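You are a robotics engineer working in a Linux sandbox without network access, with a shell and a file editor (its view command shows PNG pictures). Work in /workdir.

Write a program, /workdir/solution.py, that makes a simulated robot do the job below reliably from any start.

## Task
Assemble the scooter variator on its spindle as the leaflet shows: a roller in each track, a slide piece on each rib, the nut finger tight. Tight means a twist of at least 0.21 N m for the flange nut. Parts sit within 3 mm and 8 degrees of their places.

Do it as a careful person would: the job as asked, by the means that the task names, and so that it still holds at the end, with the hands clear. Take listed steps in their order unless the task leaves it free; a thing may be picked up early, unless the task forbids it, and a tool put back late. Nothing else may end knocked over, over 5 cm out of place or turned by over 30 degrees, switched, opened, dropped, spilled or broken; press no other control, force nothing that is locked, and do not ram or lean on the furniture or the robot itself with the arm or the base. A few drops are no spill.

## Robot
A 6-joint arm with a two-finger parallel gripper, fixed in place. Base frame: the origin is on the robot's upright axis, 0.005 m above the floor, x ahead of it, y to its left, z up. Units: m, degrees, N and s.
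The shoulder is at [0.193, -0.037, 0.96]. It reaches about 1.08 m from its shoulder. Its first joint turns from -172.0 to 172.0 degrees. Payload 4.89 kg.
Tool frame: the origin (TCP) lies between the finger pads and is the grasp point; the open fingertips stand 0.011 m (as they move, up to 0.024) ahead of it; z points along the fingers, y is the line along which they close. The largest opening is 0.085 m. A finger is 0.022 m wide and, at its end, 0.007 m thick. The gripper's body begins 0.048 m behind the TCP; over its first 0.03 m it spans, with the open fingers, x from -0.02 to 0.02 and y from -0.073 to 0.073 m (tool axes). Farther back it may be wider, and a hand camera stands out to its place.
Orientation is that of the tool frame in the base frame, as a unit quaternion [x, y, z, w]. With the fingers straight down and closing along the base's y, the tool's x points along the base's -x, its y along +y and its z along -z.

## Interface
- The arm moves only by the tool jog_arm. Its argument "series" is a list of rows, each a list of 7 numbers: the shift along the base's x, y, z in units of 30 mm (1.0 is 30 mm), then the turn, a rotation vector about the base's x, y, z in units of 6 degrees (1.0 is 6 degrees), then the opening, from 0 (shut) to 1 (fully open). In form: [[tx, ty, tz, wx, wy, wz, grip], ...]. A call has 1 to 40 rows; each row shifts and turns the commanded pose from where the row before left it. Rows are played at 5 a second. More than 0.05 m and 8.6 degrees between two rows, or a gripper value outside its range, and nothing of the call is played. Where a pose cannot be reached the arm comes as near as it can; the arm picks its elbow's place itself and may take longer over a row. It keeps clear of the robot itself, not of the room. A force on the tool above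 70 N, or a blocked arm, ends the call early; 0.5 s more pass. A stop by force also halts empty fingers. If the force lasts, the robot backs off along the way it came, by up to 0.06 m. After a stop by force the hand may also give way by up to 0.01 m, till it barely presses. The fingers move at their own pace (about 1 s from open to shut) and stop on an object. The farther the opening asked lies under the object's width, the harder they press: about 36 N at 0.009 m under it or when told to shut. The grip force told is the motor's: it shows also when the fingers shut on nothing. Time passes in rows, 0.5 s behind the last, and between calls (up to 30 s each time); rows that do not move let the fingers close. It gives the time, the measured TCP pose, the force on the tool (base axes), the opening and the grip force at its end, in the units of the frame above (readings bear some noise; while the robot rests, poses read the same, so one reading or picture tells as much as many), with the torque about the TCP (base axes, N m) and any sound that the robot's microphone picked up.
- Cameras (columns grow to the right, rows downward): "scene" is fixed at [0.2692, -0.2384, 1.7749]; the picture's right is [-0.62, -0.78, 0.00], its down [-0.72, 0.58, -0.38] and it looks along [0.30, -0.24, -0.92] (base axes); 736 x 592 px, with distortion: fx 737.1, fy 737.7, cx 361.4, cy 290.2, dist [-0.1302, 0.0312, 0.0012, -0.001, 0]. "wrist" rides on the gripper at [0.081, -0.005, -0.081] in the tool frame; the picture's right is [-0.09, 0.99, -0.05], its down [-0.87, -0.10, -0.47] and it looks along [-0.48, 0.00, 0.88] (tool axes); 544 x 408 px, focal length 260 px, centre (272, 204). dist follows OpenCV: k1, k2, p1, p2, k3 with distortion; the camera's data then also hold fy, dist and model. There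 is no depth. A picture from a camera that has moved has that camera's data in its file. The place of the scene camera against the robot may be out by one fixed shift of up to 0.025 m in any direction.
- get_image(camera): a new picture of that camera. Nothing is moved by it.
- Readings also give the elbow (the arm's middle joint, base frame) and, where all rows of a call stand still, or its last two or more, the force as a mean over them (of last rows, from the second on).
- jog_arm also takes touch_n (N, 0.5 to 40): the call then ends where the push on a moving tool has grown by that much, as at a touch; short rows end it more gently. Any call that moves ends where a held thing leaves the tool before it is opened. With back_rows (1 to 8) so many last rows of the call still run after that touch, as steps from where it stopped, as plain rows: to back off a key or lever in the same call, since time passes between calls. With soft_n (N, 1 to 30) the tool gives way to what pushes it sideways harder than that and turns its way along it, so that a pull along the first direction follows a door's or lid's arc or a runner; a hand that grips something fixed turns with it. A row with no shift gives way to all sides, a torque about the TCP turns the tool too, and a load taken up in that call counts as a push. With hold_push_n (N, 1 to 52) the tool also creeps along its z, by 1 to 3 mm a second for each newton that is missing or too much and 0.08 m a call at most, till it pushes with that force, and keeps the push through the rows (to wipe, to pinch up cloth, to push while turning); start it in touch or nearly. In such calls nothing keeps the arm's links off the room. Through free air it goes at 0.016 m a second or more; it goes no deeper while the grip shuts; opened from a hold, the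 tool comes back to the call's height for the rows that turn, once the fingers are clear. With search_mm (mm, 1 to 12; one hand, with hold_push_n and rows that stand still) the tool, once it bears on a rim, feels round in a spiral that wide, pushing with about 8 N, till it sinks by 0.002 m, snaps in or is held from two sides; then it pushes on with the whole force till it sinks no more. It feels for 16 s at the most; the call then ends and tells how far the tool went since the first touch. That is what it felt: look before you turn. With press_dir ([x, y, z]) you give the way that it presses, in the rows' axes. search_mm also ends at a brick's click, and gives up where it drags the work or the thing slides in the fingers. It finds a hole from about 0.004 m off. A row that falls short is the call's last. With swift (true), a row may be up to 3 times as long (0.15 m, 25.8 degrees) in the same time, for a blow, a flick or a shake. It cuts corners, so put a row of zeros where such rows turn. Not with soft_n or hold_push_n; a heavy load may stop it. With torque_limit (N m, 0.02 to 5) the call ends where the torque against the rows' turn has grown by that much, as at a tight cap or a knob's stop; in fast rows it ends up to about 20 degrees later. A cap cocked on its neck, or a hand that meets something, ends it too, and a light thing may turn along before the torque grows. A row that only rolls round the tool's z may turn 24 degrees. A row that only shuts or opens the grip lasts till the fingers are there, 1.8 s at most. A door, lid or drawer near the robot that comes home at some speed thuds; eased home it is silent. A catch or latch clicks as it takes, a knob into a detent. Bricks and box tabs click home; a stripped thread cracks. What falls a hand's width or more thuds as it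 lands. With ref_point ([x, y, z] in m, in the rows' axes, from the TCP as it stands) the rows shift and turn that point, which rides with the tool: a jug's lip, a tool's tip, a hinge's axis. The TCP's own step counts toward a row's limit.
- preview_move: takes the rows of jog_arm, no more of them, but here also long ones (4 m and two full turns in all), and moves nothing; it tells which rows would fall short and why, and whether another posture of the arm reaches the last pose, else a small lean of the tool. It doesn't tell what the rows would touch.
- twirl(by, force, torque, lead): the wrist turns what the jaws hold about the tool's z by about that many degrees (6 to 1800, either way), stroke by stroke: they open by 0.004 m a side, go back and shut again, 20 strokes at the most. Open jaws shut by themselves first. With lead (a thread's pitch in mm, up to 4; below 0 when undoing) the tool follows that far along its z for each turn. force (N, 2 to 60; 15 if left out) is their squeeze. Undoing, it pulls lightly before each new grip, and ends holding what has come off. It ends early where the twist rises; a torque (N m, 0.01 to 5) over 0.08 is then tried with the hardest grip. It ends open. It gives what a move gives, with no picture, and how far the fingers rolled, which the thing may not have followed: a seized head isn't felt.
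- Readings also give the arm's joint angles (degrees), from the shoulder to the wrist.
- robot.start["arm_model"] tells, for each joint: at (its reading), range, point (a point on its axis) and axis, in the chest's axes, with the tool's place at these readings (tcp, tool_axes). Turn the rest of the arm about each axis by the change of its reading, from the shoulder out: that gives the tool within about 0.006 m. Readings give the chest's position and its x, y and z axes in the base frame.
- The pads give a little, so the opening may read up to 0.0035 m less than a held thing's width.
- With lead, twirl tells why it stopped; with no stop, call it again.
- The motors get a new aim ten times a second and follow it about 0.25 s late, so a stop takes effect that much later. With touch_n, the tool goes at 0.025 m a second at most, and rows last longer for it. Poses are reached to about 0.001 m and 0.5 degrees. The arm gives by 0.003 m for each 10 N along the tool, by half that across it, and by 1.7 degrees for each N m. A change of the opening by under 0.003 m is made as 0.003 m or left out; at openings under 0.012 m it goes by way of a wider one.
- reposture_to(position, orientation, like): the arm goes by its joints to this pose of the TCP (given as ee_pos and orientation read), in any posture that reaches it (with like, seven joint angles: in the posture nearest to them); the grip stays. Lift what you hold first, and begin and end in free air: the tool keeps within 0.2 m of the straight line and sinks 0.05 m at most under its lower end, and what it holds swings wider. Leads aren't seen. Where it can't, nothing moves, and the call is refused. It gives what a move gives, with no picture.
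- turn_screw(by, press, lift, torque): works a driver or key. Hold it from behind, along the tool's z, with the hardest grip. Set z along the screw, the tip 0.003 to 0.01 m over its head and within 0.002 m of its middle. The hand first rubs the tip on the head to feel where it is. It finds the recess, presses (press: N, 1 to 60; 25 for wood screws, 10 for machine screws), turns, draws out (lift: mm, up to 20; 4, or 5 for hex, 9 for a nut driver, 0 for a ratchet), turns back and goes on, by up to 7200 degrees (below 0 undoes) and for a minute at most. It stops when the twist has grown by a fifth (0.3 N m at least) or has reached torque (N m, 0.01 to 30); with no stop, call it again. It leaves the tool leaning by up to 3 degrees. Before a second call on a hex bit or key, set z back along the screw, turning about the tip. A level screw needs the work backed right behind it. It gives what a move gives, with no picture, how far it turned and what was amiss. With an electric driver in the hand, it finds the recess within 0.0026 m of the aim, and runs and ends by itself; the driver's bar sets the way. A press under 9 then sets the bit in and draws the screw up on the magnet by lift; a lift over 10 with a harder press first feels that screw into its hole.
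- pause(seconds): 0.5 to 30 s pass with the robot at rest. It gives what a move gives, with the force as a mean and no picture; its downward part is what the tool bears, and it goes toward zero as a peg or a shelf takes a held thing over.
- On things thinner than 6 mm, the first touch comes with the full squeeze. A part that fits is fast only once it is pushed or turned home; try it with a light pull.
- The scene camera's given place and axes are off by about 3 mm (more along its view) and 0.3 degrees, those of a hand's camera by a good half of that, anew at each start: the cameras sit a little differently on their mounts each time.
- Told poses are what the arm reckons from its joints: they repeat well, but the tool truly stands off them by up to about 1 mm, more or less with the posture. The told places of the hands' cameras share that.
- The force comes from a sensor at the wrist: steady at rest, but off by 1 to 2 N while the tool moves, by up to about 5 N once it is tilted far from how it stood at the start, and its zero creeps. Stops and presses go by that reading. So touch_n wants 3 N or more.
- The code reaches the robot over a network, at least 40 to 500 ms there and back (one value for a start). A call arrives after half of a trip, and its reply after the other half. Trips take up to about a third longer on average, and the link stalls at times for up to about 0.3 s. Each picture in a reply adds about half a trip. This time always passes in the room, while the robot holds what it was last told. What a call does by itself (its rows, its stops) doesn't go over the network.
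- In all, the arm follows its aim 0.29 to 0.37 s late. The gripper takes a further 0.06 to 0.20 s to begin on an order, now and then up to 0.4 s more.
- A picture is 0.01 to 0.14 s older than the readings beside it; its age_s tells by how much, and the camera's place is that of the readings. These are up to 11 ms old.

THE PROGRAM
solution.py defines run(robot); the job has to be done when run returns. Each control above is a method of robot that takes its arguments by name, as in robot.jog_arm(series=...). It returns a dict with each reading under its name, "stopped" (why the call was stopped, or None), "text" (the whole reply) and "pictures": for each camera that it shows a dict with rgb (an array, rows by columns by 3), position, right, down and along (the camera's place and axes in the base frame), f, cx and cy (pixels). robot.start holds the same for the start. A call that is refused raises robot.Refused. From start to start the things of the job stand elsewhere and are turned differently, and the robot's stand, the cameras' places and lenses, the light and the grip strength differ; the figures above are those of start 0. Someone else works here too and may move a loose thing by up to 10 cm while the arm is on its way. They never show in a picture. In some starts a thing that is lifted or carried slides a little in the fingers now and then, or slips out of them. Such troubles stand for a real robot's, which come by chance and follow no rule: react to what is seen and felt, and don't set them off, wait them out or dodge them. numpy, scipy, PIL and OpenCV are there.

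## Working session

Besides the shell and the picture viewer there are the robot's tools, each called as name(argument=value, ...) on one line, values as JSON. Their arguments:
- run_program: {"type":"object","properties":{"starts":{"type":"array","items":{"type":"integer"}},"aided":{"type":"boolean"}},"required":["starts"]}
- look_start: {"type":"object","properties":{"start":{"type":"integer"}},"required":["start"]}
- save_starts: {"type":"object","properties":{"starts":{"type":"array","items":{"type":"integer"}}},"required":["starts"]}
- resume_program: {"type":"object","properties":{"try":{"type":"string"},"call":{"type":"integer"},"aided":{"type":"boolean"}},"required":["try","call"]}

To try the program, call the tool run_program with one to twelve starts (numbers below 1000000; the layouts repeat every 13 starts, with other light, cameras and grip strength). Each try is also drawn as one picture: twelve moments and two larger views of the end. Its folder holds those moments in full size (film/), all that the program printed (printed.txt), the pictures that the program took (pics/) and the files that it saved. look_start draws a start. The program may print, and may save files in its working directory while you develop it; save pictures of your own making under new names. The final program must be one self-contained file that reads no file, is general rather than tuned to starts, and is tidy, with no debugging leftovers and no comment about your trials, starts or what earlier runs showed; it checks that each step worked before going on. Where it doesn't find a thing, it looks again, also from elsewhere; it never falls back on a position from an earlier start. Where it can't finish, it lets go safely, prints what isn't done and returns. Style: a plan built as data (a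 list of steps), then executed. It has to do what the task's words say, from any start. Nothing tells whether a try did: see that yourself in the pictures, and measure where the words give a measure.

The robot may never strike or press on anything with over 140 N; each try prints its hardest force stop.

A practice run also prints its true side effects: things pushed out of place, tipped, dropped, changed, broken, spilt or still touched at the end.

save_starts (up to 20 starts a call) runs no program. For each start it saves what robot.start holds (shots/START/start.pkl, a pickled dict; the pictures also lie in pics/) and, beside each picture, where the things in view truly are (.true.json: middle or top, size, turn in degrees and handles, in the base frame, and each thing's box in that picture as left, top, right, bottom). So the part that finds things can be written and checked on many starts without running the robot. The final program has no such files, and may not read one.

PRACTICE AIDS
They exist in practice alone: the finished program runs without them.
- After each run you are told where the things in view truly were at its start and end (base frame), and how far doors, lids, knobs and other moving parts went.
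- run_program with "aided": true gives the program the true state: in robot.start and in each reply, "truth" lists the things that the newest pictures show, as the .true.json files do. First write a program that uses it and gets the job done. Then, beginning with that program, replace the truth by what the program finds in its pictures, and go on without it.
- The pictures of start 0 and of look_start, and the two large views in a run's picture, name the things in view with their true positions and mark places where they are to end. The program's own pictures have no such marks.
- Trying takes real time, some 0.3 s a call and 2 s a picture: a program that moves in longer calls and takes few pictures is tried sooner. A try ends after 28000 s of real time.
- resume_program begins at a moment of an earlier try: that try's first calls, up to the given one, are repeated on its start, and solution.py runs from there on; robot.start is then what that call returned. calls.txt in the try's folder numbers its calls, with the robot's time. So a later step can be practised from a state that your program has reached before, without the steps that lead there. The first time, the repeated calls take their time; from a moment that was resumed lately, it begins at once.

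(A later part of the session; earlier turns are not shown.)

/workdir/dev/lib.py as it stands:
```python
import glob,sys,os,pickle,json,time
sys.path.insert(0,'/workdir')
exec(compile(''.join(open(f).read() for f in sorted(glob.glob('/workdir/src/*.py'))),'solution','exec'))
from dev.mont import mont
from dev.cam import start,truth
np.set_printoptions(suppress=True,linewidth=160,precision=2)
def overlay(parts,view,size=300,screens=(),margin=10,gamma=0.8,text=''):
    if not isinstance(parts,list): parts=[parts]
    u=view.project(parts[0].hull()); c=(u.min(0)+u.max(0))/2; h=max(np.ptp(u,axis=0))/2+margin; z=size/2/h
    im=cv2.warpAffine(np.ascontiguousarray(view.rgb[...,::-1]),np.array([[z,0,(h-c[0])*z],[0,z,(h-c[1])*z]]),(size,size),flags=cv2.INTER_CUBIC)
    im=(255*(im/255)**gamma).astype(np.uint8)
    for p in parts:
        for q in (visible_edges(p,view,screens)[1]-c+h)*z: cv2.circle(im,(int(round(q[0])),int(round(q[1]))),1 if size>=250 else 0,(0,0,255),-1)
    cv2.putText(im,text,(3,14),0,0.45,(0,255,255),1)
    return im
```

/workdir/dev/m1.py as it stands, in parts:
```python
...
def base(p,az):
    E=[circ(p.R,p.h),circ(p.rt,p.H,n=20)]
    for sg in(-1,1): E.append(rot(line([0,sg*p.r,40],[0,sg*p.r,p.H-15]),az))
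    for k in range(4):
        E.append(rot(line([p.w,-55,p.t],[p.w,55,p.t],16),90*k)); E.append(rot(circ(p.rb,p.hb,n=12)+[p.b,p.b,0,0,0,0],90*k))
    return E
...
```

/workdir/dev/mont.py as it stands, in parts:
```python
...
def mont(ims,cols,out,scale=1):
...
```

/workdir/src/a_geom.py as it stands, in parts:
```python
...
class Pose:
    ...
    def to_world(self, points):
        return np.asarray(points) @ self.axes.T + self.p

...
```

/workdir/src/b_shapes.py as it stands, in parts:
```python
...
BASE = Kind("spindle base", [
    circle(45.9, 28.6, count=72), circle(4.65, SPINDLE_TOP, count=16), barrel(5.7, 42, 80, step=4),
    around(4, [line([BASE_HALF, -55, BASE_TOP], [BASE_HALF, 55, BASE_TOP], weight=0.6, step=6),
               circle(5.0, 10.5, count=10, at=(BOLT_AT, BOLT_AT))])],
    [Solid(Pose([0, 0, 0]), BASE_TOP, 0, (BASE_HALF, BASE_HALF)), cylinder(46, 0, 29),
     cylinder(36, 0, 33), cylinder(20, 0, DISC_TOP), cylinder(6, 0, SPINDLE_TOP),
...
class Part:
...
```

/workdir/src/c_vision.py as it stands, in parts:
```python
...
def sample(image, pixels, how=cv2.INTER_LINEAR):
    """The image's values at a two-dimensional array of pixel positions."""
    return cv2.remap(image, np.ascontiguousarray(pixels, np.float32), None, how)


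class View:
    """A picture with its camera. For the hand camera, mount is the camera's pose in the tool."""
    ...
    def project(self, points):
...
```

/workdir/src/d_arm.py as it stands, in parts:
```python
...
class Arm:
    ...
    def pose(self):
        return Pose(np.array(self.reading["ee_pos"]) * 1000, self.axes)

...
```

run_program(starts=[0,1,2,4,5,6,7,9,10,11,12], aided=true)

```text
start 0: the program ran to its end; ended at 50 s after 25 calls; force stops 0; side effects: none; picture: runs/008_start0/film.png
truly, at the start (base frame, m): steel drive bush middle [0.586, -0.378, 0.752], turned -45.0 degrees; sliding pulley middle [0.801, -0.302, 0.754], turned -142.0 degrees; green roller middle [0.57, -0.734, 0.743], turned 92.0 degrees; green roller middle [0.578, -0.439, 0.743], turned -99.0 degrees; green roller middle [0.639, -0.582, 0.743], turned -100.0 degrees; green roller middle [0.735, -0.324, 0.743], turned 19.0 degrees; green roller middle [0.463, -0.705, 0.743], turned 125.0 degrees; green roller middle [0.693, -0.295, 0.743], turned -176.0 degrees; gold ramp plate middle [0.845, -0.398, 0.742], turned -64.0 degrees; white slide piece middle [0.737, -0.534, 0.743], turned 177.0 degrees; white slide piece middle [0.662, -0.313, 0.743], turned 65.0 degrees; white slide piece middle [0.648, -0.281, 0.743], turned -17.0 degrees; black thrust washer middle [0.513, -0.529, 0.748], turned -158.0 degrees; flange nut middle [0.519, -0.37, 0.741], turned -50.0 degrees
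truly, at the end (base frame, m): steel drive bush middle [0.586, -0.378, 0.752], turned -45.0 degrees; sliding pulley middle [0.801, -0.302, 0.754], turned -142.0 degrees; green roller middle [0.57, -0.734, 0.743], turned 92.0 degrees; green roller middle [0.578, -0.439, 0.743], turned -99.0 degrees; green roller middle [0.639, -0.582, 0.743], turned -100.0 degrees; green roller middle [0.735, -0.324, 0.743], turned 19.0 degrees; green roller middle [0.463, -0.705, 0.743], turned 125.0 degrees; green roller middle [0.693, -0.295, 0.743], turned -176.0 degrees; gold ramp plate middle [0.845, -0.398, 0.742], turned -64.0 degrees; white slide piece middle [0.737, -0.534, 0.743], turned 177.0 degrees; white slide piece middle [0.662, -0.313, 0.743], turned 65.0 degrees; white slide piece middle [0.648, -0.281, 0.743], turned -17.0 degrees; black thrust washer middle [0.513, -0.529, 0.748], turned -158.0 degrees; scooter variator leaflet middle [0.844, -0.647, 0.875], turned -142.0 degrees
None None None None None None [ 695.68 -440.28  734.65] -143.2984945505013 1.007762299317781 0.728645764725547 1.5696284770965576
None None None None [ 692.36 -441.03  734.68] -143.53 1.0066 0.848 [ 1.86 -2.81  0.  ] [-0.05  0.02  0.29]
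left -0.23444890555412545 [0.3, -0.4, 0.7] stopped in row 12: the force on the tool changed by as much as was asked; the commanded pose now lies on the row's line, as far along as the tool got

start 1: the program ran to its end; ended at 38 s after 25 calls; force stops 0; side effects: none; picture: runs/008_start1/film.png
truly, at the start (base frame, m): steel drive bush middle [0.787, -0.077, 0.764], turned 10.0 degrees; sliding pulley middle [0.686, 0.299, 0.766], turned 136.0 degrees; green roller middle [0.869, 0.126, 0.755], turned 58.0 degrees; green roller middle [0.666, 0.2, 0.755], turned 177.0 degrees; green roller middle [0.698, -0.173, 0.755], turned 112.0 degrees; green roller middle [0.568, 0.05, 0.755], turned -171.0 degrees; green roller middle [0.758, -0.112, 0.755], turned -134.0 degrees; green roller middle [0.843, 0.051, 0.755], turned 169.0 degrees; gold ramp plate middle [0.835, 0.359, 0.754], turned 45.0 degrees; white slide piece middle [0.653, -0.061, 0.765], turned -161.0 degrees; white slide piece middle [0.545, -0.018, 0.755], turned 156.0 degrees; white slide piece middle [0.599, 0.316, 0.755], turned 56.0 degrees; black thrust washer middle [0.695, -0.035, 0.762], turned -109.0 degrees; flange nut middle [0.643, 0.421, 0.753], turned 150.0 degrees
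truly, at the end (base frame, m): steel drive bush middle [0.787, -0.077, 0.764], turned 10.0 degrees; sliding pulley middle [0.686, 0.299, 0.766], turned 136.0 degrees; green roller middle [0.869, 0.126, 0.755], turned 58.0 degrees; green roller middle [0.666, 0.2, 0.755], turned 177.0 degrees; green roller middle [0.698, -0.173, 0.755], turned 112.0 degrees; green roller middle [0.568, 0.05, 0.755], turned -171.0 degrees; green roller middle [0.843, 0.051, 0.755], turned 169.0 degrees; gold ramp plate middle [0.835, 0.359, 0.754], turned 45.0 degrees; white slide piece middle [0.545, -0.018, 0.755], turned 156.0 degrees; white slide piece middle [0.599, 0.316, 0.755], turned 56.0 degrees; black thrust washer middle [0.695, -0.035, 0.762], turned -109.0 degrees; flange nut middle [0.643, 0.421, 0.753], turned 150.0 degrees; scooter variator leaflet middle [0.992, 0.084, 0.878], turned -99.0 degrees
None None None None None None [744.94 183.92 747.66] -99.60134556750465 0.9723119702409876 0.8264822985219104 1.754995584487915
None None None None [744.8  183.98 747.53] -99.44 0.9727 0.885 [ 0.35  0.33 -0.  ] [ 0.13 -0.05 -0.15]
left -0.7337544523564095 [0.2, -0.3, 0.5] stopped in row 13: the force on the tool changed by as much as was asked; the commanded pose now lies on the row's line, as far along as the tool got

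start 2: the program ran to its end; ended at 42 s after 25 calls; force stops 0; side effects: none; picture: runs/008_start2/film.png
truly, at the start (base frame, m): steel drive bush middle [0.663, 0.124, 0.75], turned 86.0 degrees; sliding pulley middle [0.778, 0.23, 0.752], turned -98.0 degrees; green roller middle [0.625, -0.231, 0.741], turned -143.0 degrees; green roller middle [0.642, 0.048, 0.741], turned -15.0 degrees; green roller middle [0.68, -0.232, 0.741], turned 162.0 degrees; green roller middle [0.873, 0.18, 0.742], turned -7.0 degrees; green roller middle [0.771, -0.173, 0.751], turned -173.0 degrees; green roller middle [0.922, 0.081, 0.741], turned 170.0 degrees; gold ramp plate middle [0.899, 0.18, 0.74], turned -94.0 degrees; white slide piece middle [0.953, 0.17, 0.741], turned -68.0 degrees; white slide piece middle [0.775, 0.096, 0.747], turned -124.0 degrees; white slide piece middle [0.779, -0.095, 0.751], turned -69.0 degrees; black thrust washer middle [0.72, -0.155, 0.746], turned -93.0 degrees; flange nut middle [0.7, 0.259, 0.739], turned 42.0 degrees
truly, at the end (base frame, m): steel drive bush middle [0.663, 0.124, 0.75], turned 86.0 degrees; sliding pulley middle [0.778, 0.23, 0.752], turned -98.0 degrees; green roller middle [0.625, -0.231, 0.741], turned -143.0 degrees; green roller middle [0.642, 0.048, 0.741], turned -15.0 degrees; green roller middle [0.68, -0.232, 0.741], turned 162.0 degrees; green roller middle [0.873, 0.18, 0.742], turned -7.0 degrees; green roller middle [0.771, -0.173, 0.751], turned -173.0 degrees; green roller middle [0.922, 0.081, 0.741], turned 170.0 degrees; gold ramp plate middle [0.899, 0.18, 0.74], turned -94.0 degrees; white slide piece middle [0.953, 0.17, 0.741], turned -68.0 degrees;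 white slide piece middle [0.775, 0.096, 0.747], turned -124.0 degrees; white slide piece middle [0.779, -0.095, 0.751], turned -69.0 degrees; black thrust washer middle [0.72, -0.155, 0.746], turned -93.0 degrees; flange nut middle [0.7, 0.259, 0.739], turned 42.0 degrees; scooter variator leaflet middle [1.037, -0.067, 0.864], turned -107.0 degrees
None None None None None None [810.5   43.48 735.13] -104.28017461849358 1.03565064928565 0.8166700235375136 1.5133554935455322
None None None None [809.61  43.33 735.93] -104.33 1.0351 0.85 [ 1.12 -1.78  0.  ] [-0.25 -0.09  0.  ]
left -3.5328504823008067 [-0.1, 0.5, 0.5] stopped in row 14: the force on the tool changed by as much as was asked; the commanded pose now lies on the row's line, as far along as the tool got

start 4: the program ran to its end; ended at 40 s after 25 calls; force stops 0; side effects: none; picture: runs/008_start4/film.png
truly, at the start (base frame, m): steel drive bush middle [0.62, 0.097, 0.758], turned 99.0 degrees; sliding pulley middle [0.633, 0.399, 0.761], turned -140.0 degrees; green roller middle [0.725, 0.079, 0.759], turned 56.0 degrees; green roller middle [0.77, 0.164, 0.759], turned 6.0 degrees; green roller middle [0.925, 0.155, 0.749], turned -106.0 degrees; green roller middle [0.865, -0.005, 0.747], turned 53.0 degrees; green roller middle [0.619, 0.181, 0.749], turned -61.0 degrees; green roller middle [0.833, 0.33, 0.755], turned -138.0 degrees; gold ramp plate middle [0.88, 0.398, 0.748], turned -92.0 degrees; white slide piece middle [0.686, 0.208, 0.749], turned -70.0 degrees; white slide piece middle [0.85, 0.269, 0.755], turned -34.0 degrees; white slide piece middle [0.696, 0.244, 0.749], turned 109.0 degrees; black thrust washer middle [0.751, 0.037, 0.754], turned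 -99.0 degrees; flange nut middle [0.686, 0.305, 0.747], turned -3.0 degrees
truly, at the end (base frame, m): steel drive bush middle [0.62, 0.097, 0.758], turned 99.0 degrees; sliding pulley middle [0.633, 0.399, 0.761], turned -140.0 degrees; green roller middle [0.725, 0.079, 0.759], turned 56.0 degrees; green roller middle [0.77, 0.164, 0.759], turned 6.0 degrees; green roller middle [0.925, 0.155, 0.749], turned -106.0 degrees; green roller middle [0.865, -0.005, 0.747], turned 53.0 degrees; green roller middle [0.619, 0.181, 0.749], turned -61.0 degrees; green roller middle [0.833, 0.33, 0.755], turned -138.0 degrees; gold ramp plate middle [0.88, 0.398, 0.748], turned -92.0 degrees; white slide piece middle [0.686, 0.208, 0.749], turned -70.0 degrees; white slide piece middle [0.85, 0.269, 0.755], turned -34.0 degrees; white slide piece middle [0.696, 0.244, 0.749], turned 109.0 degrees; black thrust washer middle [0.751, 0.037, 0.754], turned -99.0 degrees; flange nut middle [0.686, 0.305, 0.747], turned -3.0 degrees; scooter variator leaflet middle [1.065, 0.205, 0.864], turned -94.0 degrees
None None None None None None [799.32 270.99 738.51] -92.74035752386096 1.0462212837923777 0.8489795455148655 1.4479727745056152
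None None None None [795.97 268.32 737.85] -92.79 1.0459 0.836 [ 2.28 -2.42  0.  ] [ 0.07  0.19 -0.01]
left 2.305949346357963 [0.6, -0.2, 0.5] stopped in row 8: the force on the tool changed by as much as was asked; the commanded pose now lies on the row's line, as far along as the tool got

start 5: the program ran to its end; ended at 37 s after 25 calls; force stops 0; side effects: none; picture: runs/008_start5/film.png
truly, at the start (base frame, m): steel drive bush middle [0.72, 0.281, 0.751], turned -45.0 degrees; sliding pulley middle [0.784, 0.385, 0.753], turned -64.0 degrees; green roller middle [0.848, 0.114, 0.742], turned 0.0 degrees; green roller middle [0.804, 0.148, 0.742], turned 11.0 degrees; green roller middle [0.945, -0.092, 0.742], turned 176.0 degrees; green roller middle [0.942, 0.216, 0.747], turned 133.0 degrees; green roller middle [0.976, -0.026, 0.742], turned 4.0 degrees; green roller middle [0.825, 0.027, 0.752], turned 23.0 degrees; gold ramp plate middle [0.959, 0.374, 0.741], turned -95.0 degrees; white slide piece middle [0.794, 0.196, 0.742], turned 25.0 degrees; white slide piece middle [0.716, 0.192, 0.742], turned -86.0 degrees; white slide piece middle [0.811, 0.07, 0.752], turned 38.0 degrees; black thrust washer middle [0.875, 0.041, 0.747], turned -117.0 degrees; flange nut middle [0.855, 0.3, 0.74], turned 28.0 degrees
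truly, at the end (base frame, m): steel drive bush middle [0.72, 0.281, 0.751], turned -45.0 degrees; sliding pulley middle [0.784, 0.385, 0.753], turned -64.0 degrees; green roller middle [0.848, 0.114, 0.742], turned 0.0 degrees; green roller middle [0.804, 0.148, 0.742], turned 11.0 degrees; green roller middle [0.945, -0.092, 0.742], turned 176.0 degrees; green roller middle [0.942, 0.216, 0.747], turned 133.0 degrees; green roller middle [0.976, -0.026, 0.742], turned 4.0 degrees; green roller middle [0.825, 0.027, 0.752], turned 23.0 degrees; gold ramp plate middle [0.959, 0.374, 0.741], turned -95.0 degrees; white slide piece middle [0.794, 0.196, 0.742], turned 25.0 degrees; white slide piece middle [0.716, 0.192, 0.742], turned -86.0 degrees; white slide piece middle [0.811, 0.07, 0.752], turned 38.0 degrees; black thrust washer middle [0.875, 0.041, 0.747], turned -117.0 degrees; flange nut middle [0.855, 0.3, 0.74], turned 28.0 degrees; scooter variator leaflet middle [1.153, 0.121, 0.862], turned -87.0 degrees
None None None None None None [885.29 203.24 733.75] -94.86726074738597 1.002639901896477 0.87598800447214 1.610180377960205
None None None None [887.53 202.39 734.35] -94.87 1.0027 0.884 [-0.76  0.01  0.  ] [ 0.09 -0.29  0.05]
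left -0.8422971028768158 [-0.1, 0.0, 0.8] stopped in row 13: the force on the tool changed by as much as was asked; the commanded pose now lies on the row's line, as far along as the tool got

start 6: the program ran to its end; ended at 39 s after 25 calls; force stops 0; side effects: none; picture: runs/008_start6/film.png
truly, at the start (base frame, m): steel drive bush middle [0.717, 0.271, 0.764], turned -63.0 degrees; sliding pulley middle [0.754, 0.411, 0.766], turned 13.0 degrees; green roller middle [0.686, -0.066, 0.755], turned 65.0 degrees; green roller middle [0.748, 0.211, 0.755], turned 94.0 degrees; green roller middle [0.989, -0.016, 0.755], turned -35.0 degrees; green roller middle [0.673, 0.125, 0.755], turned -59.0 degrees; green roller middle [0.665, 0.011, 0.755], turned 128.0 degrees; green roller middle [0.703, 0.241, 0.755], turned -120.0 degrees; gold ramp plate middle [0.907, 0.385, 0.754], turned -102.0 degrees; white slide piece middle [0.659, 0.214, 0.755], turned -134.0 degrees; white slide piece middle [0.823, -0.061, 0.755], turned -144.0 degrees; white slide piece middle [0.938, 0.19, 0.755], turned -126.0 degrees; black thrust washer middle [0.853, 0.026, 0.761], turned -76.0 degrees; flange nut middle [0.865, 0.311, 0.753], turned 120.0 degrees
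truly, at the end (base frame, m): steel drive bush middle [0.717, 0.271, 0.764], turned -63.0 degrees; sliding pulley middle [0.754, 0.411, 0.766], turned 13.0 degrees; green roller middle [0.748, 0.211, 0.755], turned 94.0 degrees; green roller middle [0.989, -0.016, 0.755], turned -35.0 degrees; green roller middle [0.673, 0.125, 0.755], turned -59.0 degrees; green roller middle [0.703, 0.241, 0.755], turned -120.0 degrees; gold ramp plate middle [0.907, 0.385, 0.754], turned -102.0 degrees; white slide piece middle [0.659, 0.214, 0.755], turned -134.0 degrees; white slide piece middle [0.938, 0.19, 0.755], turned -126.0 degrees; black thrust washer middle [0.853, 0.026, 0.761], turned -76.0 degrees; flange nut middle [0.865, 0.311, 0.753], turned 120.0 degrees; scooter variator leaflet middle [1.119, 0.228, 0.87], turned -91.0 degrees
None None None None None None [853.92 226.45 746.38] -96.55900813773023 1.0132576087585332 0.8835351678736011 2.3967010974884033
None None None None [853.17 227.54 746.41] -96.56 1.0116 0.875 [ 0.5  -0.16 -0.  ] [-0.17  0.06 -0.09]
left 0.2530062878246122 [0.3, -0.7, 1.1] stopped in row 11: the force on the tool changed by as much as was asked; the commanded pose now lies on the row's line, as far along as the tool got

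start 7: the program ran to its end; ended at 40 s after 25 calls; force stops 0; side effects: none; picture: runs/008_start7/film.png
truly, at the start (base frame, m): steel drive bush middle [0.684, 0.228, 0.751], turned -46.0 degrees; sliding pulley middle [0.73, 0.341, 0.754], turned 169.0 degrees; green roller middle [0.62, 0.099, 0.742], turned -2.0 degrees; green roller middle [0.818, 0.015, 0.752], turned -10.0 degrees; green roller middle [0.656, -0.16, 0.742], turned -165.0 degrees; green roller middle [0.835, 0.293, 0.742], turned 35.0 degrees; green roller middle [0.92, 0.195, 0.742], turned 1.0 degrees; green roller middle [0.865, 0.216, 0.748], turned 18.0 degrees; gold ramp plate middle [0.84, 0.358, 0.741], turned -30.0 degrees; white slide piece middle [0.656, 0.259, 0.742], turned 134.0 degrees; white slide piece middle [0.663, -0.104, 0.742], turned -94.0 degrees; white slide piece middle [0.656, 0.147, 0.742], turned -94.0 degrees; black thrust washer middle [0.782, 0.046, 0.748], turned -114.0 degrees; flange nut middle [0.692, 0.186, 0.74], turned -144.0 degrees
truly, at the end (base frame, m): steel drive bush middle [0.684, 0.228, 0.751], turned -46.0 degrees; sliding pulley middle [0.73, 0.341, 0.754], turned 169.0 degrees; green roller middle [0.62, 0.099, 0.742], turned -2.0 degrees; green roller middle [0.818, 0.015, 0.752], turned -10.0 degrees; green roller middle [0.656, -0.16, 0.742], turned -165.0 degrees; green roller middle [0.835, 0.293, 0.742], turned 35.0 degrees; green roller middle [0.92, 0.195, 0.742], turned 1.0 degrees; green roller middle [0.865, 0.216, 0.748], turned 18.0 degrees; gold ramp plate middle [0.84, 0.358, 0.741], turned -30.0 degrees; white slide piece middle [0.656, 0.259, 0.742], turned 134.0 degrees; white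 slide piece middle [0.663, -0.104, 0.742], turned -94.0 degrees; white slide piece middle [0.656, 0.147, 0.742], turned -94.0 degrees; black thrust washer middle [0.782, 0.046, 0.748], turned -114.0 degrees; flange nut middle [0.692, 0.186, 0.74], turned -144.0 degrees; scooter variator leaflet middle [1.065, 0.114, 0.857], turned -95.0 degrees
None None None None None None [813.38 192.98 731.07] -99.83626964782891 1.0284231477660297 0.7897829325250438 1.4898734092712402
None None None None [812.37 191.59 731.45] -99.92 1.0275 0.801 [ 0.56 -2.56  0.  ] [-0.18  0.02  0.02]
left 1.747488768415284 [0.6, 0.1, 0.6] stopped in row 10: the force on the tool changed by as much as was asked; the commanded pose now lies on the row's line, as far along as the tool got

start 9: the program ran to its end; ended at 46 s after 25 calls; force stops 0; side effects: none; picture: runs/008_start9/film.png
truly, at the start (base frame, m): steel drive bush middle [0.54, -0.319, 0.767], turned 90.0 degrees; sliding pulley middle [0.542, -0.225, 0.769], turned 127.0 degrees; green roller middle [0.67, -0.376, 0.763], turned -167.0 degrees; green roller middle [0.648, -0.206, 0.76], turned 48.0 degrees; green roller middle [0.533, -0.554, 0.767], turned -126.0 degrees; green roller middle [0.494, -0.452, 0.757], turned 57.0 degrees; green roller middle [0.714, -0.419, 0.757], turned 136.0 degrees; green roller middle [0.411, -0.436, 0.758], turned 2.0 degrees; gold ramp plate middle [0.688, -0.221, 0.757], turned -91.0 degrees; white slide piece middle [0.448, -0.5, 0.758], turned 62.0 degrees; white slide piece middle [0.491, -0.43, 0.756], turned 46.0 degrees; white slide piece middle [0.482, -0.358, 0.758], turned 75.0 degrees; black thrust washer middle [0.571, -0.613, 0.763], turned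 -73.0 degrees; flange nut middle [0.495, -0.399, 0.756], turned -112.0 degrees
truly, at the end (base frame, m): steel drive bush middle [0.54, -0.319, 0.767], turned 90.0 degrees; sliding pulley middle [0.542, -0.225, 0.769], turned 127.0 degrees; green roller middle [0.67, -0.376, 0.763], turned -167.0 degrees; green roller middle [0.648, -0.206, 0.76], turned 48.0 degrees; green roller middle [0.533, -0.554, 0.767], turned -126.0 degrees; green roller middle [0.494, -0.452, 0.757], turned 57.0 degrees; green roller middle [0.714, -0.419, 0.757], turned 136.0 degrees; green roller middle [0.411, -0.436, 0.758], turned 2.0 degrees; gold ramp plate middle [0.688, -0.221, 0.757], turned -91.0 degrees; white slide piece middle [0.448, -0.5, 0.758], turned 62.0 degrees; white slide piece middle [0.491, -0.43, 0.756], turned 46.0 degrees; white slide piece middle [0.482, -0.358, 0.758], turned 75.0 degrees; black thrust washer middle [0.571, -0.613, 0.763], turned -73.0 degrees; flange nut middle [0.495, -0.399, 0.756], turned -112.0 degrees; scooter variator leaflet middle [0.863, -0.442, 0.879], turned -90.0 degrees
None None None None None None [ 611.91 -406.98  747.95] -91.43909272694725 1.0308269808155424 0.811391777668466 1.4706306457519531
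None None None None [ 610.67 -408.42  748.37] -91.44 1.0294 0.812 [ 1.53 -2.09 -0.  ] [-0.11 -0.08 -0.  ]
left 0.4152587562092265 [-0.2, -0.1, 0.7] stopped in row 10: the force on the tool changed by as much as was asked; the commanded pose now lies on the row's line, as far along as the tool got

start 10: the program ran to its end; ended at 47 s after 25 calls; force stops 0; side effects: none; picture: runs/008_start10/film.png
truly, at the start (base frame, m): steel drive bush middle [0.771, 0.212, 0.758], turned 152.0 degrees; sliding pulley middle [0.664, 0.215, 0.76], turned -13.0 degrees; green roller middle [0.903, 0.204, 0.749], turned -160.0 degrees; green roller middle [0.695, -0.17, 0.749], turned 114.0 degrees; green roller middle [0.791, -0.081, 0.759], turned -30.0 degrees; green roller middle [0.923, 0.167, 0.749], turned -144.0 degrees; green roller middle [0.756, 0.124, 0.755], turned 96.0 degrees; green roller middle [0.718, 0.123, 0.749], turned -152.0 degrees; gold ramp plate middle [0.821, 0.28, 0.748], turned -76.0 degrees; white slide piece middle [0.805, 0.249, 0.752], turned 86.0 degrees; white slide piece middle [0.937, -0.181, 0.75], turned 135.0 degrees; white slide piece middle [0.631, 0.114, 0.75], turned -145.0 degrees; black thrust washer middle [0.862, -0.028, 0.755], turned -111.0 degrees; flange nut middle [0.916, 0.099, 0.748], turned 25.0 degrees
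truly, at the end (base frame, m): steel drive bush middle [0.771, 0.212, 0.758], turned 152.0 degrees; sliding pulley middle [0.664, 0.215, 0.76], turned -13.0 degrees; green roller middle [0.903, 0.204, 0.749], turned -160.0 degrees; green roller middle [0.695, -0.17, 0.749], turned 114.0 degrees; green roller middle [0.791, -0.081, 0.759], turned -30.0 degrees; green roller middle [0.923, 0.167, 0.749], turned -144.0 degrees; green roller middle [0.756, 0.124, 0.755], turned 96.0 degrees; green roller middle [0.718, 0.123, 0.749], turned -152.0 degrees; gold ramp plate middle [0.821, 0.28, 0.748], turned -76.0 degrees; white slide piece middle [0.805, 0.249, 0.752], turned 86.0 degrees; white slide piece middle [0.937, -0.181, 0.75], turned 135.0 degrees; white slide piece middle [0.631, 0.114, 0.75], turned -145.0 degrees; black thrust washer middle [0.862, -0.028, 0.755], turned -111.0 degrees; flange nut middle [0.916, 0.099, 0.748], turned 25.0 degrees; scooter variator leaflet middle [1.071, 0.149, 0.879], turned -71.0 degrees
None None None None None None [808.05 111.75 741.58] -75.3531412448842 0.9798073831272576 0.8025350697015187 1.5318689346313477
None None None None [807.35 109.49 742.39] -75.3 0.9788 0.843 [ 2.08 -3.41 -0.  ] [-0.22 -0.2  -0.1 ]
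left -1.4333566520296204 [-0.2, 0.8, 1.1] stopped in row 12: the force on the tool changed by as much as was asked; the commanded pose now lies on the row's line, as far along as the tool got

start 11: the program ran to its end; ended at 42 s after 25 calls; force stops 0; side effects: none; picture: runs/008_start11/film.png
truly, at the start (base frame, m): steel drive bush middle [0.749, 0.264, 0.76], turned -64.0 degrees; sliding pulley middle [0.825, 0.216, 0.762], turned -106.0 degrees; green roller middle [0.934, -0.104, 0.751], turned -168.0 degrees; green roller middle [0.887, 0.018, 0.756], turned -122.0 degrees; green roller middle [0.909, 0.125, 0.756], turned -110.0 degrees; green roller middle [0.658, -0.206, 0.751], turned 179.0 degrees; green roller middle [0.914, -0.175, 0.751], turned 4.0 degrees; green roller middle [0.723, 0.031, 0.751], turned 107.0 degrees; gold ramp plate middle [0.986, 0.217, 0.75], turned -103.0 degrees; white slide piece middle [0.692, -0.197, 0.751], turned 6.0 degrees; white slide piece middle [0.755, 0.13, 0.751], turned 129.0 degrees; white slide piece middle [0.846, -0.051, 0.761], turned -142.0 degrees; black thrust washer middle [0.778, -0.129, 0.756], turned -120.0 degrees; flange nut middle [0.739, 0.09, 0.749], turned 112.0 degrees
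truly, at the end (base frame, m): steel drive bush middle [0.749, 0.264, 0.76], turned -64.0 degrees; sliding pulley middle [0.825, 0.216, 0.762], turned -106.0 degrees; green roller middle [0.934, -0.104, 0.751], turned -168.0 degrees; green roller middle [0.887, 0.018, 0.756], turned -122.0 degrees; green roller middle [0.909, 0.125, 0.756], turned -110.0 degrees; green roller middle [0.658, -0.206, 0.751], turned 179.0 degrees; green roller middle [0.914, -0.175, 0.751], turned 4.0 degrees; green roller middle [0.723, 0.031, 0.751], turned 107.0 degrees; gold ramp plate middle [0.986, 0.217, 0.75], turned -103.0 degrees; white slide piece middle [0.692, -0.197, 0.751], turned 6.0 degrees; white slide piece middle [0.755, 0.13, 0.751], turned 129.0 degrees; white slide piece middle [0.846, -0.051, 0.761], turned -142.0 degrees; flange nut middle [0.739, 0.09, 0.749], turned 112.0 degrees; scooter variator leaflet middle [1.088, -0.1, 0.88], turned -95.0 degrees
None None None None None None [864.34  71.49 744.89] -102.20297491662038 0.9991591708334419 0.8011346212908205 2.489884853363037
None None None None [863.5   72.12 744.67] -102.37 0.9992 0.827 [ 0.72  0.75 -0.  ] [-0.01  0.1   0.15]
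left -1.2221834606668978 [0.8, -0.1, 0.8] stopped in row 11: the force on the tool changed by as much as was asked; the commanded pose now lies on the row's line, as far along as the tool got

start 12: the program ran to its end; ended at 42 s after 25 calls; force stops 0; side effects: none; picture: runs/008_start12/film.png
truly, at the start (base frame, m): steel drive bush middle [0.762, -0.033, 0.766], turned -61.0 degrees; sliding pulley middle [0.705, 0.481, 0.768], turned 100.0 degrees; green roller middle [0.909, 0.014, 0.756], turned -167.0 degrees; green roller middle [0.636, 0.026, 0.756], turned 21.0 degrees; green roller middle [0.877, 0.226, 0.756], turned 108.0 degrees; green roller middle [0.883, 0.544, 0.756], turned 49.0 degrees; green roller middle [0.857, 0.266, 0.767], turned 119.0 degrees; green roller middle [0.804, 0.271, 0.762], turned -89.0 degrees; gold ramp plate middle [0.809, 0.434, 0.755], turned -103.0 degrees; white slide piece middle [0.83, 0.221, 0.767], turned 60.0 degrees; white slide piece middle [0.628, 0.356, 0.757], turned 115.0 degrees; white slide piece middle [0.629, 0.112, 0.757], turned -73.0 degrees; black thrust washer middle [0.827, 0.179, 0.763], turned -62.0 degrees; flange nut middle [0.709, 0.296, 0.755], turned -163.0 degrees
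truly, at the end (base frame, m): steel drive bush middle [0.762, -0.033, 0.766], turned -61.0 degrees; sliding pulley middle [0.705, 0.481, 0.768], turned 100.0 degrees; green roller middle [0.877, 0.226, 0.756], turned 108.0 degrees; green roller middle [0.883, 0.544, 0.756], turned 49.0 degrees; green roller middle [0.857, 0.266, 0.767], turned 119.0 degrees; green roller middle [0.804, 0.271, 0.762], turned -89.0 degrees; gold ramp plate middle [0.809, 0.434, 0.755], turned -103.0 degrees; white slide piece middle [0.83, 0.221, 0.767], turned 60.0 degrees; white slide piece middle [0.628, 0.356, 0.757], turned 115.0 degrees; white slide piece middle [0.629, 0.112, 0.757], turned -73.0 degrees; black thrust washer middle [0.827, 0.179, 0.763], turned -62.0 degrees; flange nut middle [0.709, 0.296, 0.755], turned -163.0 degrees; scooter variator leaflet middle [1.076, 0.281, 0.877], turned -105.0 degrees
None None None None None None [804.76 325.47 748.84] -90.63559177067417 1.0270439358448196 0.7543415976647894 1.6117653846740723
None None None None [805.5  323.4  748.59] -90.51 1.0261 0.849 [-0.72 -1.8   0.  ] [ 0.14 -0.02 -0.22]
left -0.3045321188163985 [0.6, 0.8, 0.3] stopped in row 11: the force on the tool changed by as much as was asked; the commanded pose now lies on the row's line, as far along as the tool got
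```

```bash
cd /workdir && cat >> dev/lib.py <<'E'
def load(run):
    d=pickle.load(open(f'/workdir/runs/{run}/views.pkl','rb'))
    mount=Pose(*(d.get('mount') or d['views'][-1]['mount'])); vs=[]
    for x in d['views']:
        rgb=cv2.imdecode(x['rgb'],1); p,a=x['told']
        v=View(dict(rgb=rgb,f=x['f'],cx=272,cy=204,position=p/1000,right=a[:,0],down=a[:,1],along=a[:,2]),Pose(*x['tool']),mount,x['opening'])
        v.truth=x['truth']; v.clock=x['clock']; v.opening=x['opening']; v.index=len(vs); vs.append(v)
    d['views']=vs; d['mount']=mount
    if 'base' in d: d['base']=Part(BASE,Pose(*d['base'][:2]),d['base'][2])
    return d
SURVEYS={s:('007' if s in (3,8) else '008')+f'_start{s}' for s in range(13)}
E
cat > dev/t1.py <<'E'
from lib import *
ims=[]
for s in range(12):
    d=load(SURVEYS[s]); base=d['base']
    u,v=np.meshgrid(np.arange(-330,480,1.25),np.arange(260,-300,-1.25))
    pts=base.pose.to_world(np.dstack([u,v,u*0+10]))
    st=[]
    for w in d['views'][:6]:
        px=w.project(pts); im=sample(w.rgb,px).astype(np.float32); ok=sample(w.free,px,cv2.INTER_NEAREST)>0
        im[~ok]=np.nan; st.append(im)
    m=np.nan_to_num(np.nanmedian(st,0)).astype(np.uint8)[...,::-1]
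    ims.append(m)
mont(ims,3,'v/a.png')
d=load(SURVEYS[9]); mont([v.rgb[...,::-1] for v in d['views'][:9]],3,'v/b.png')
E
python dev/t1.py 2>&1 | grep -v -i warn
```

```text
  m=np.nan_to_num(np.nanmedian(st,0)).astype(np.uint8)[...,::-1]
```

View /workdir/v/a.png

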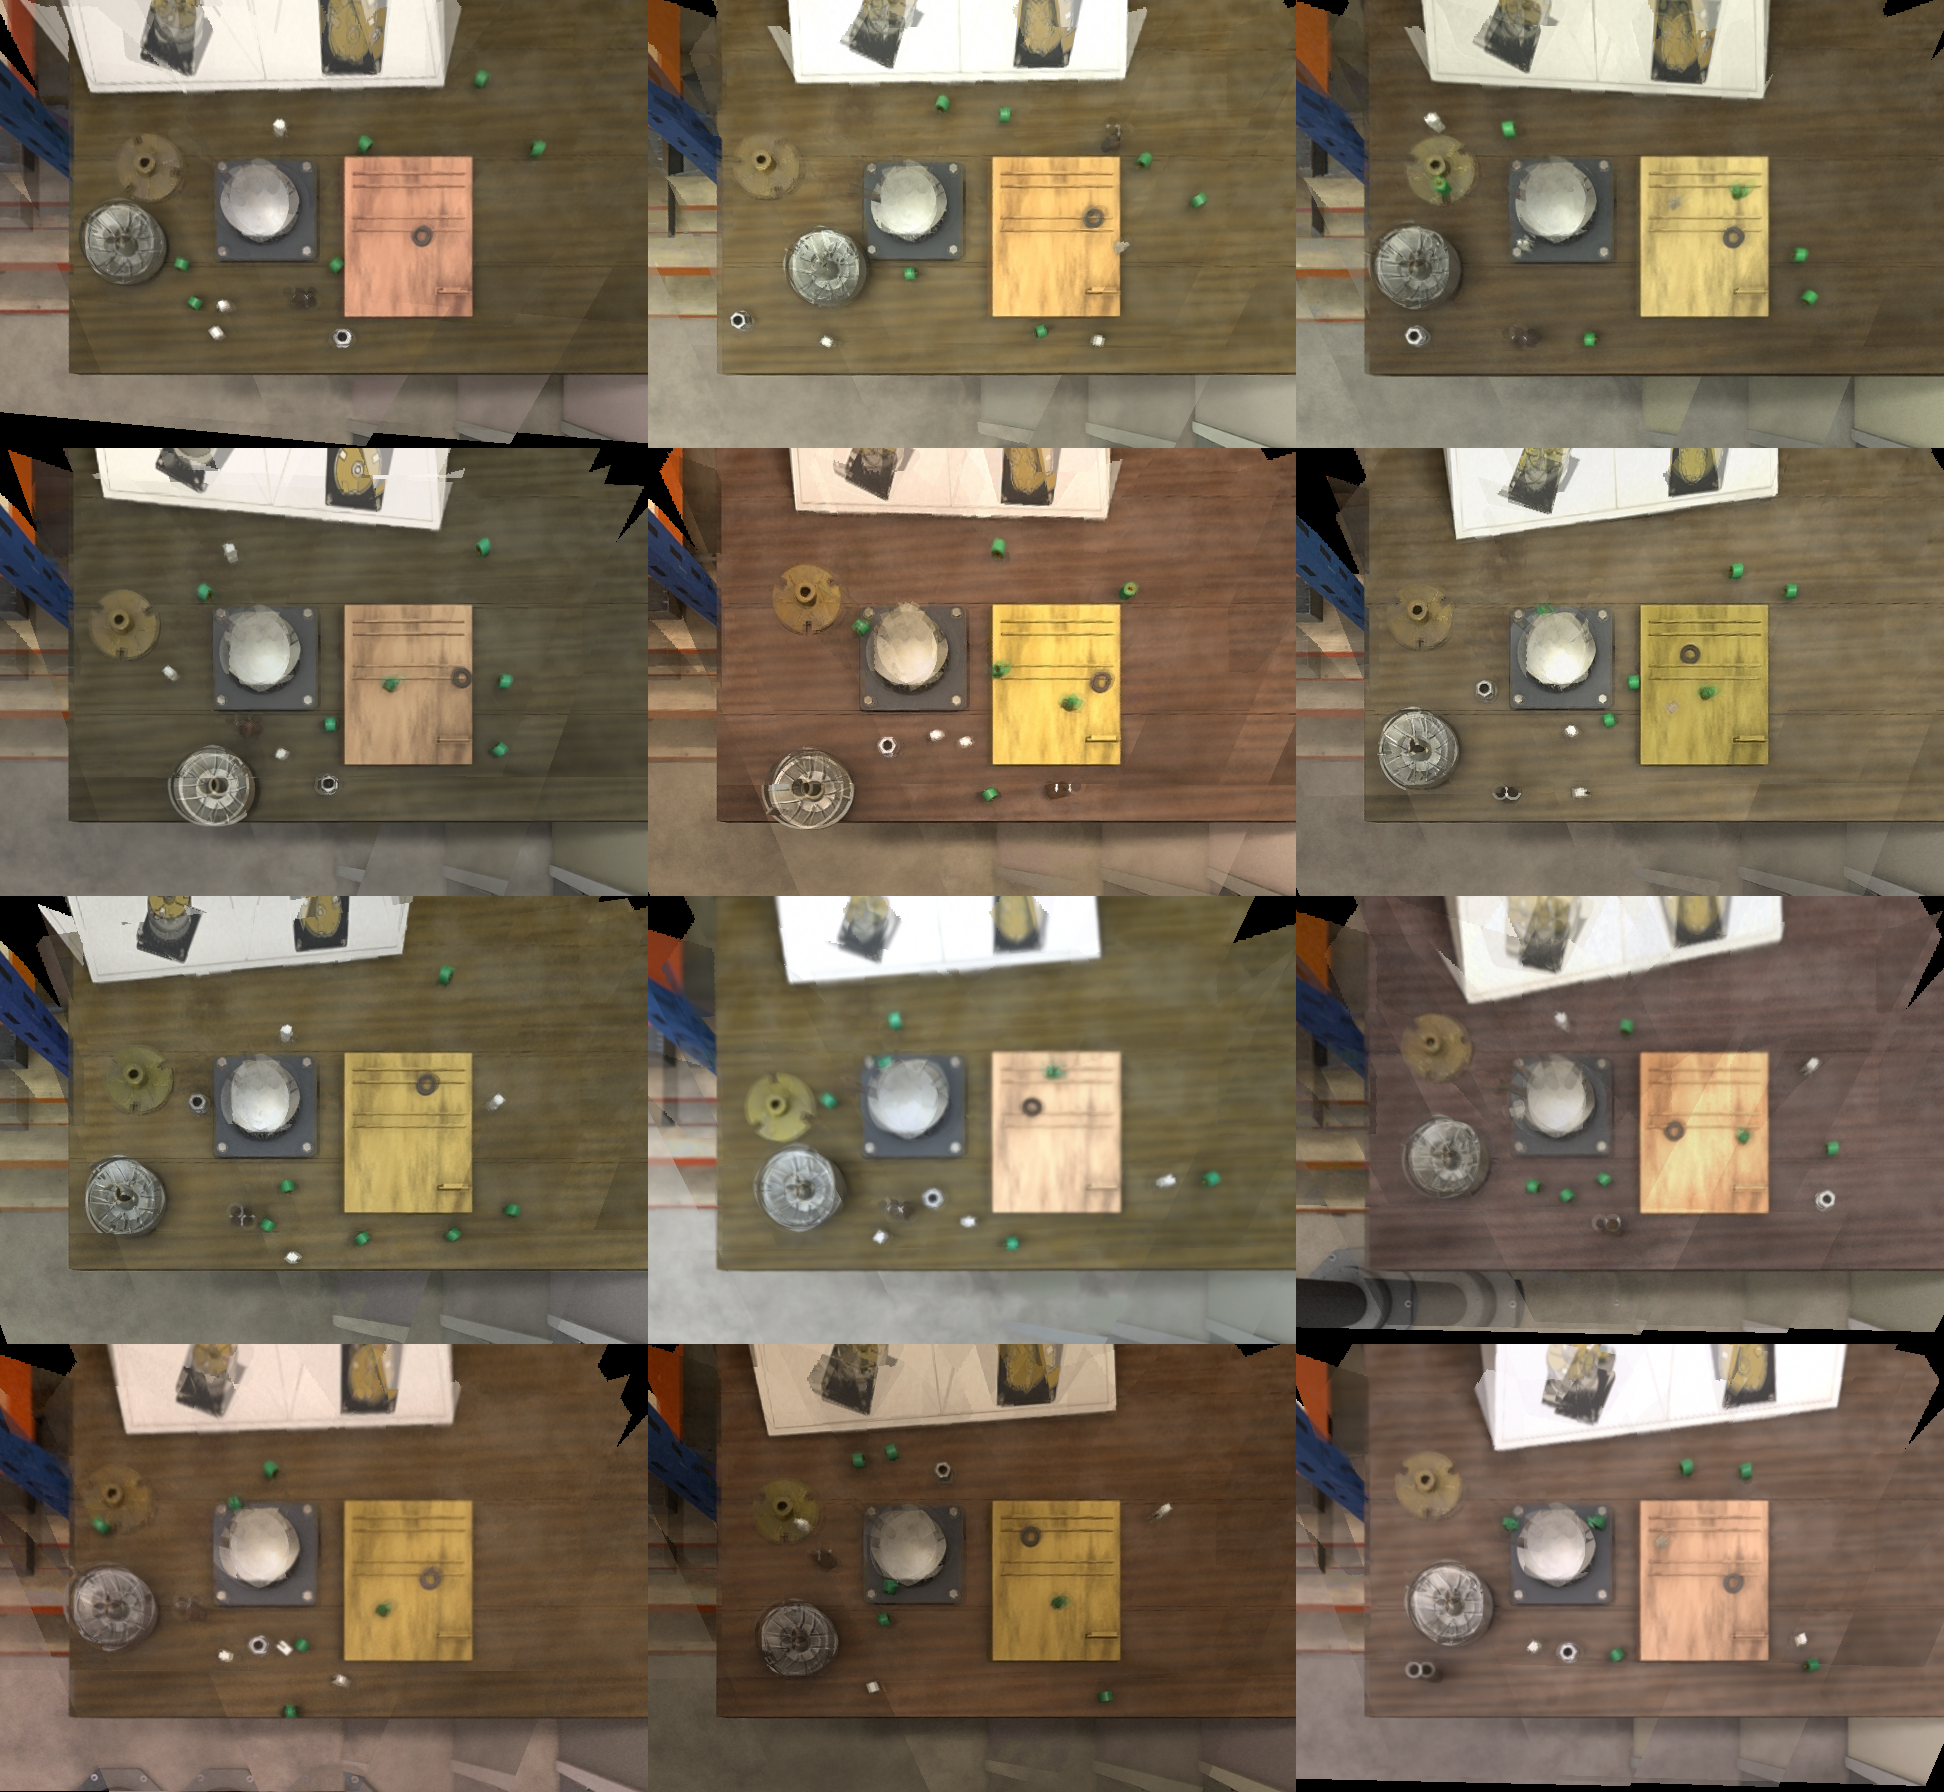

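View /workdir/v/b.png

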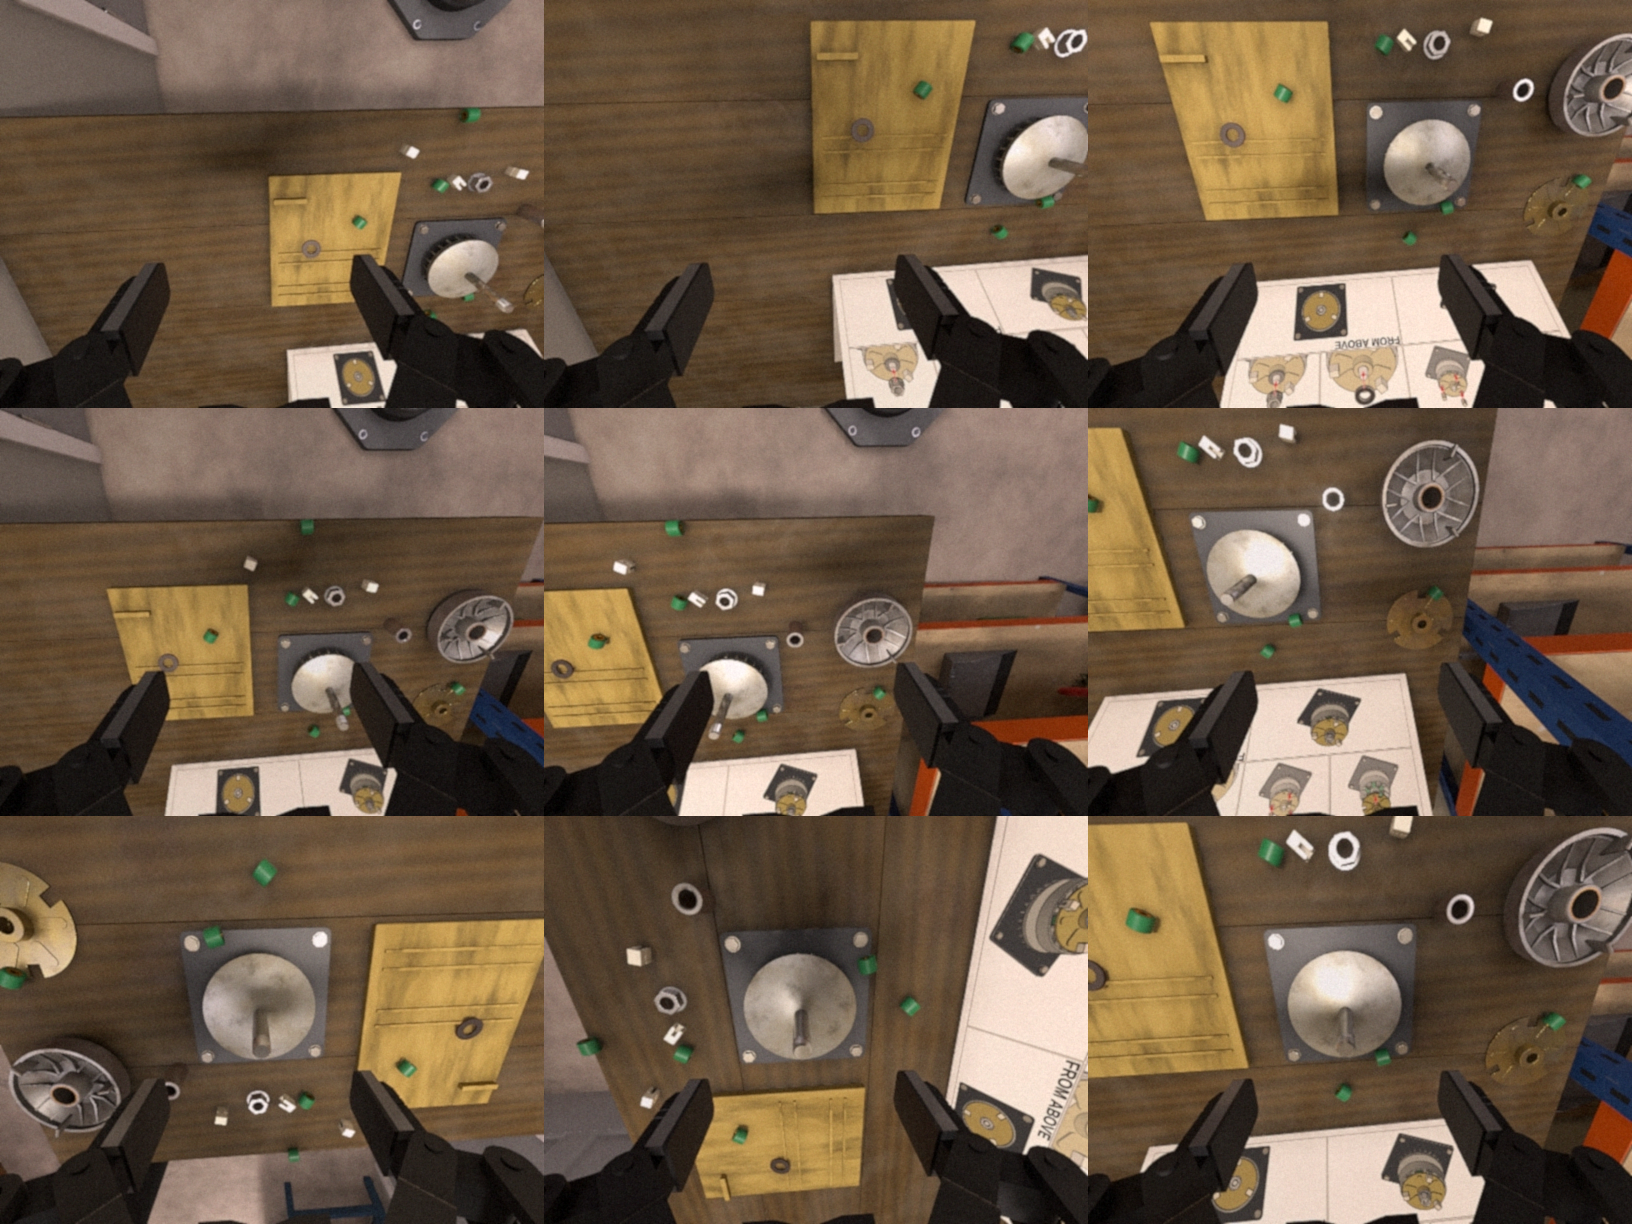

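```bash
cd /workdir && cat > dev/t1.py <<'E'
from lib import *
ims=[]
for s in range(13):
    d=load(SURVEYS[s]); base=d['base']
    u,v=np.meshgrid(np.arange(-450,-150,2.),np.arange(250,-150,-2.))
    yes=0;n=0
    for z in range(0,260,40):
        pts=base.pose.to_world(np.dstack([u,v,u*0+z]))
        for w in d['views']:
            px=w.project(pts); im=sample(w.rgb,px).astype(np.float32); ok=sample(w.free,px,cv2.INTER_NEAREST)>0
            yes=yes+(ok&(im[...,2]>1.5*im[...,0]+5)); n=n+ok
    f=yes/(n+1.)
    m=f>0.7
    print(s,f.max().round(2),m.sum(),(u[m].min(),u[m].max(),v[m].min(),v[m].max()) if m.any() else None)
    ims.append((f*255).astype(np.uint8))
mont(ims,7,'v/a.png')
d=load(SURVEYS[12]); mont([cv2.imread('shots/12/pics/000_scene.png'),cv2.resize(d['views'][5].rgb[...,::-1],None,fx=1.35,fy=1.35),cv2.resize(cv2.imread('v/a.png'),None,fx=.7,fy=.7),cv2.resize(d['views'][1].rgb[:240,220:520,::-1],None,fx=2.4,fy=2.4)],2,'v/b.png')
E
python dev/t1.py 2>&1 | grep -v -i warn
```

```text
0 0.91 1054 (np.float64(-404.0), np.float64(-254.0), np.float64(74.0), np.float64(182.0))
1 0.92 1054 (np.float64(-408.0), np.float64(-252.0), np.float64(74.0), np.float64(194.0))
2 0.9 1151 (np.float64(-396.0), np.float64(-254.0), np.float64(74.0), np.float64(190.0))
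3 0.88 1351 (np.float64(-404.0), np.float64(-252.0), np.float64(64.0), np.float64(176.0))
4 0.9 750 (np.float64(-394.0), np.float64(-252.0), np.float64(90.0), np.float64(168.0))
5 0.86 530 (np.float64(-360.0), np.float64(-252.0), np.float64(66.0), np.float64(132.0))
6 0.88 1092 (np.float64(-376.0), np.float64(-252.0), np.float64(74.0), np.float64(162.0))
7 0.91 419 (np.float64(-358.0), np.float64(-258.0), np.float64(74.0), np.float64(132.0))
8 0.89 861 (np.float64(-384.0), np.float64(-254.0), np.float64(76.0), np.float64(164.0))
9 0.9 1144 (np.float64(-420.0), np.float64(-254.0), np.float64(70.0), np.float64(178.0))
10 0.88 1309 (np.float64(-432.0), np.float64(-254.0), np.float64(50.0), np.float64(190.0))
11 0.89 1026 (np.float64(-406.0), np.float64(-254.0), np.float64(74.0), np.float64(166.0))
12 0.86 753 (np.float64(-380.0), np.float64(-254.0), np.float64(80.0), np.float64(154.0))
```

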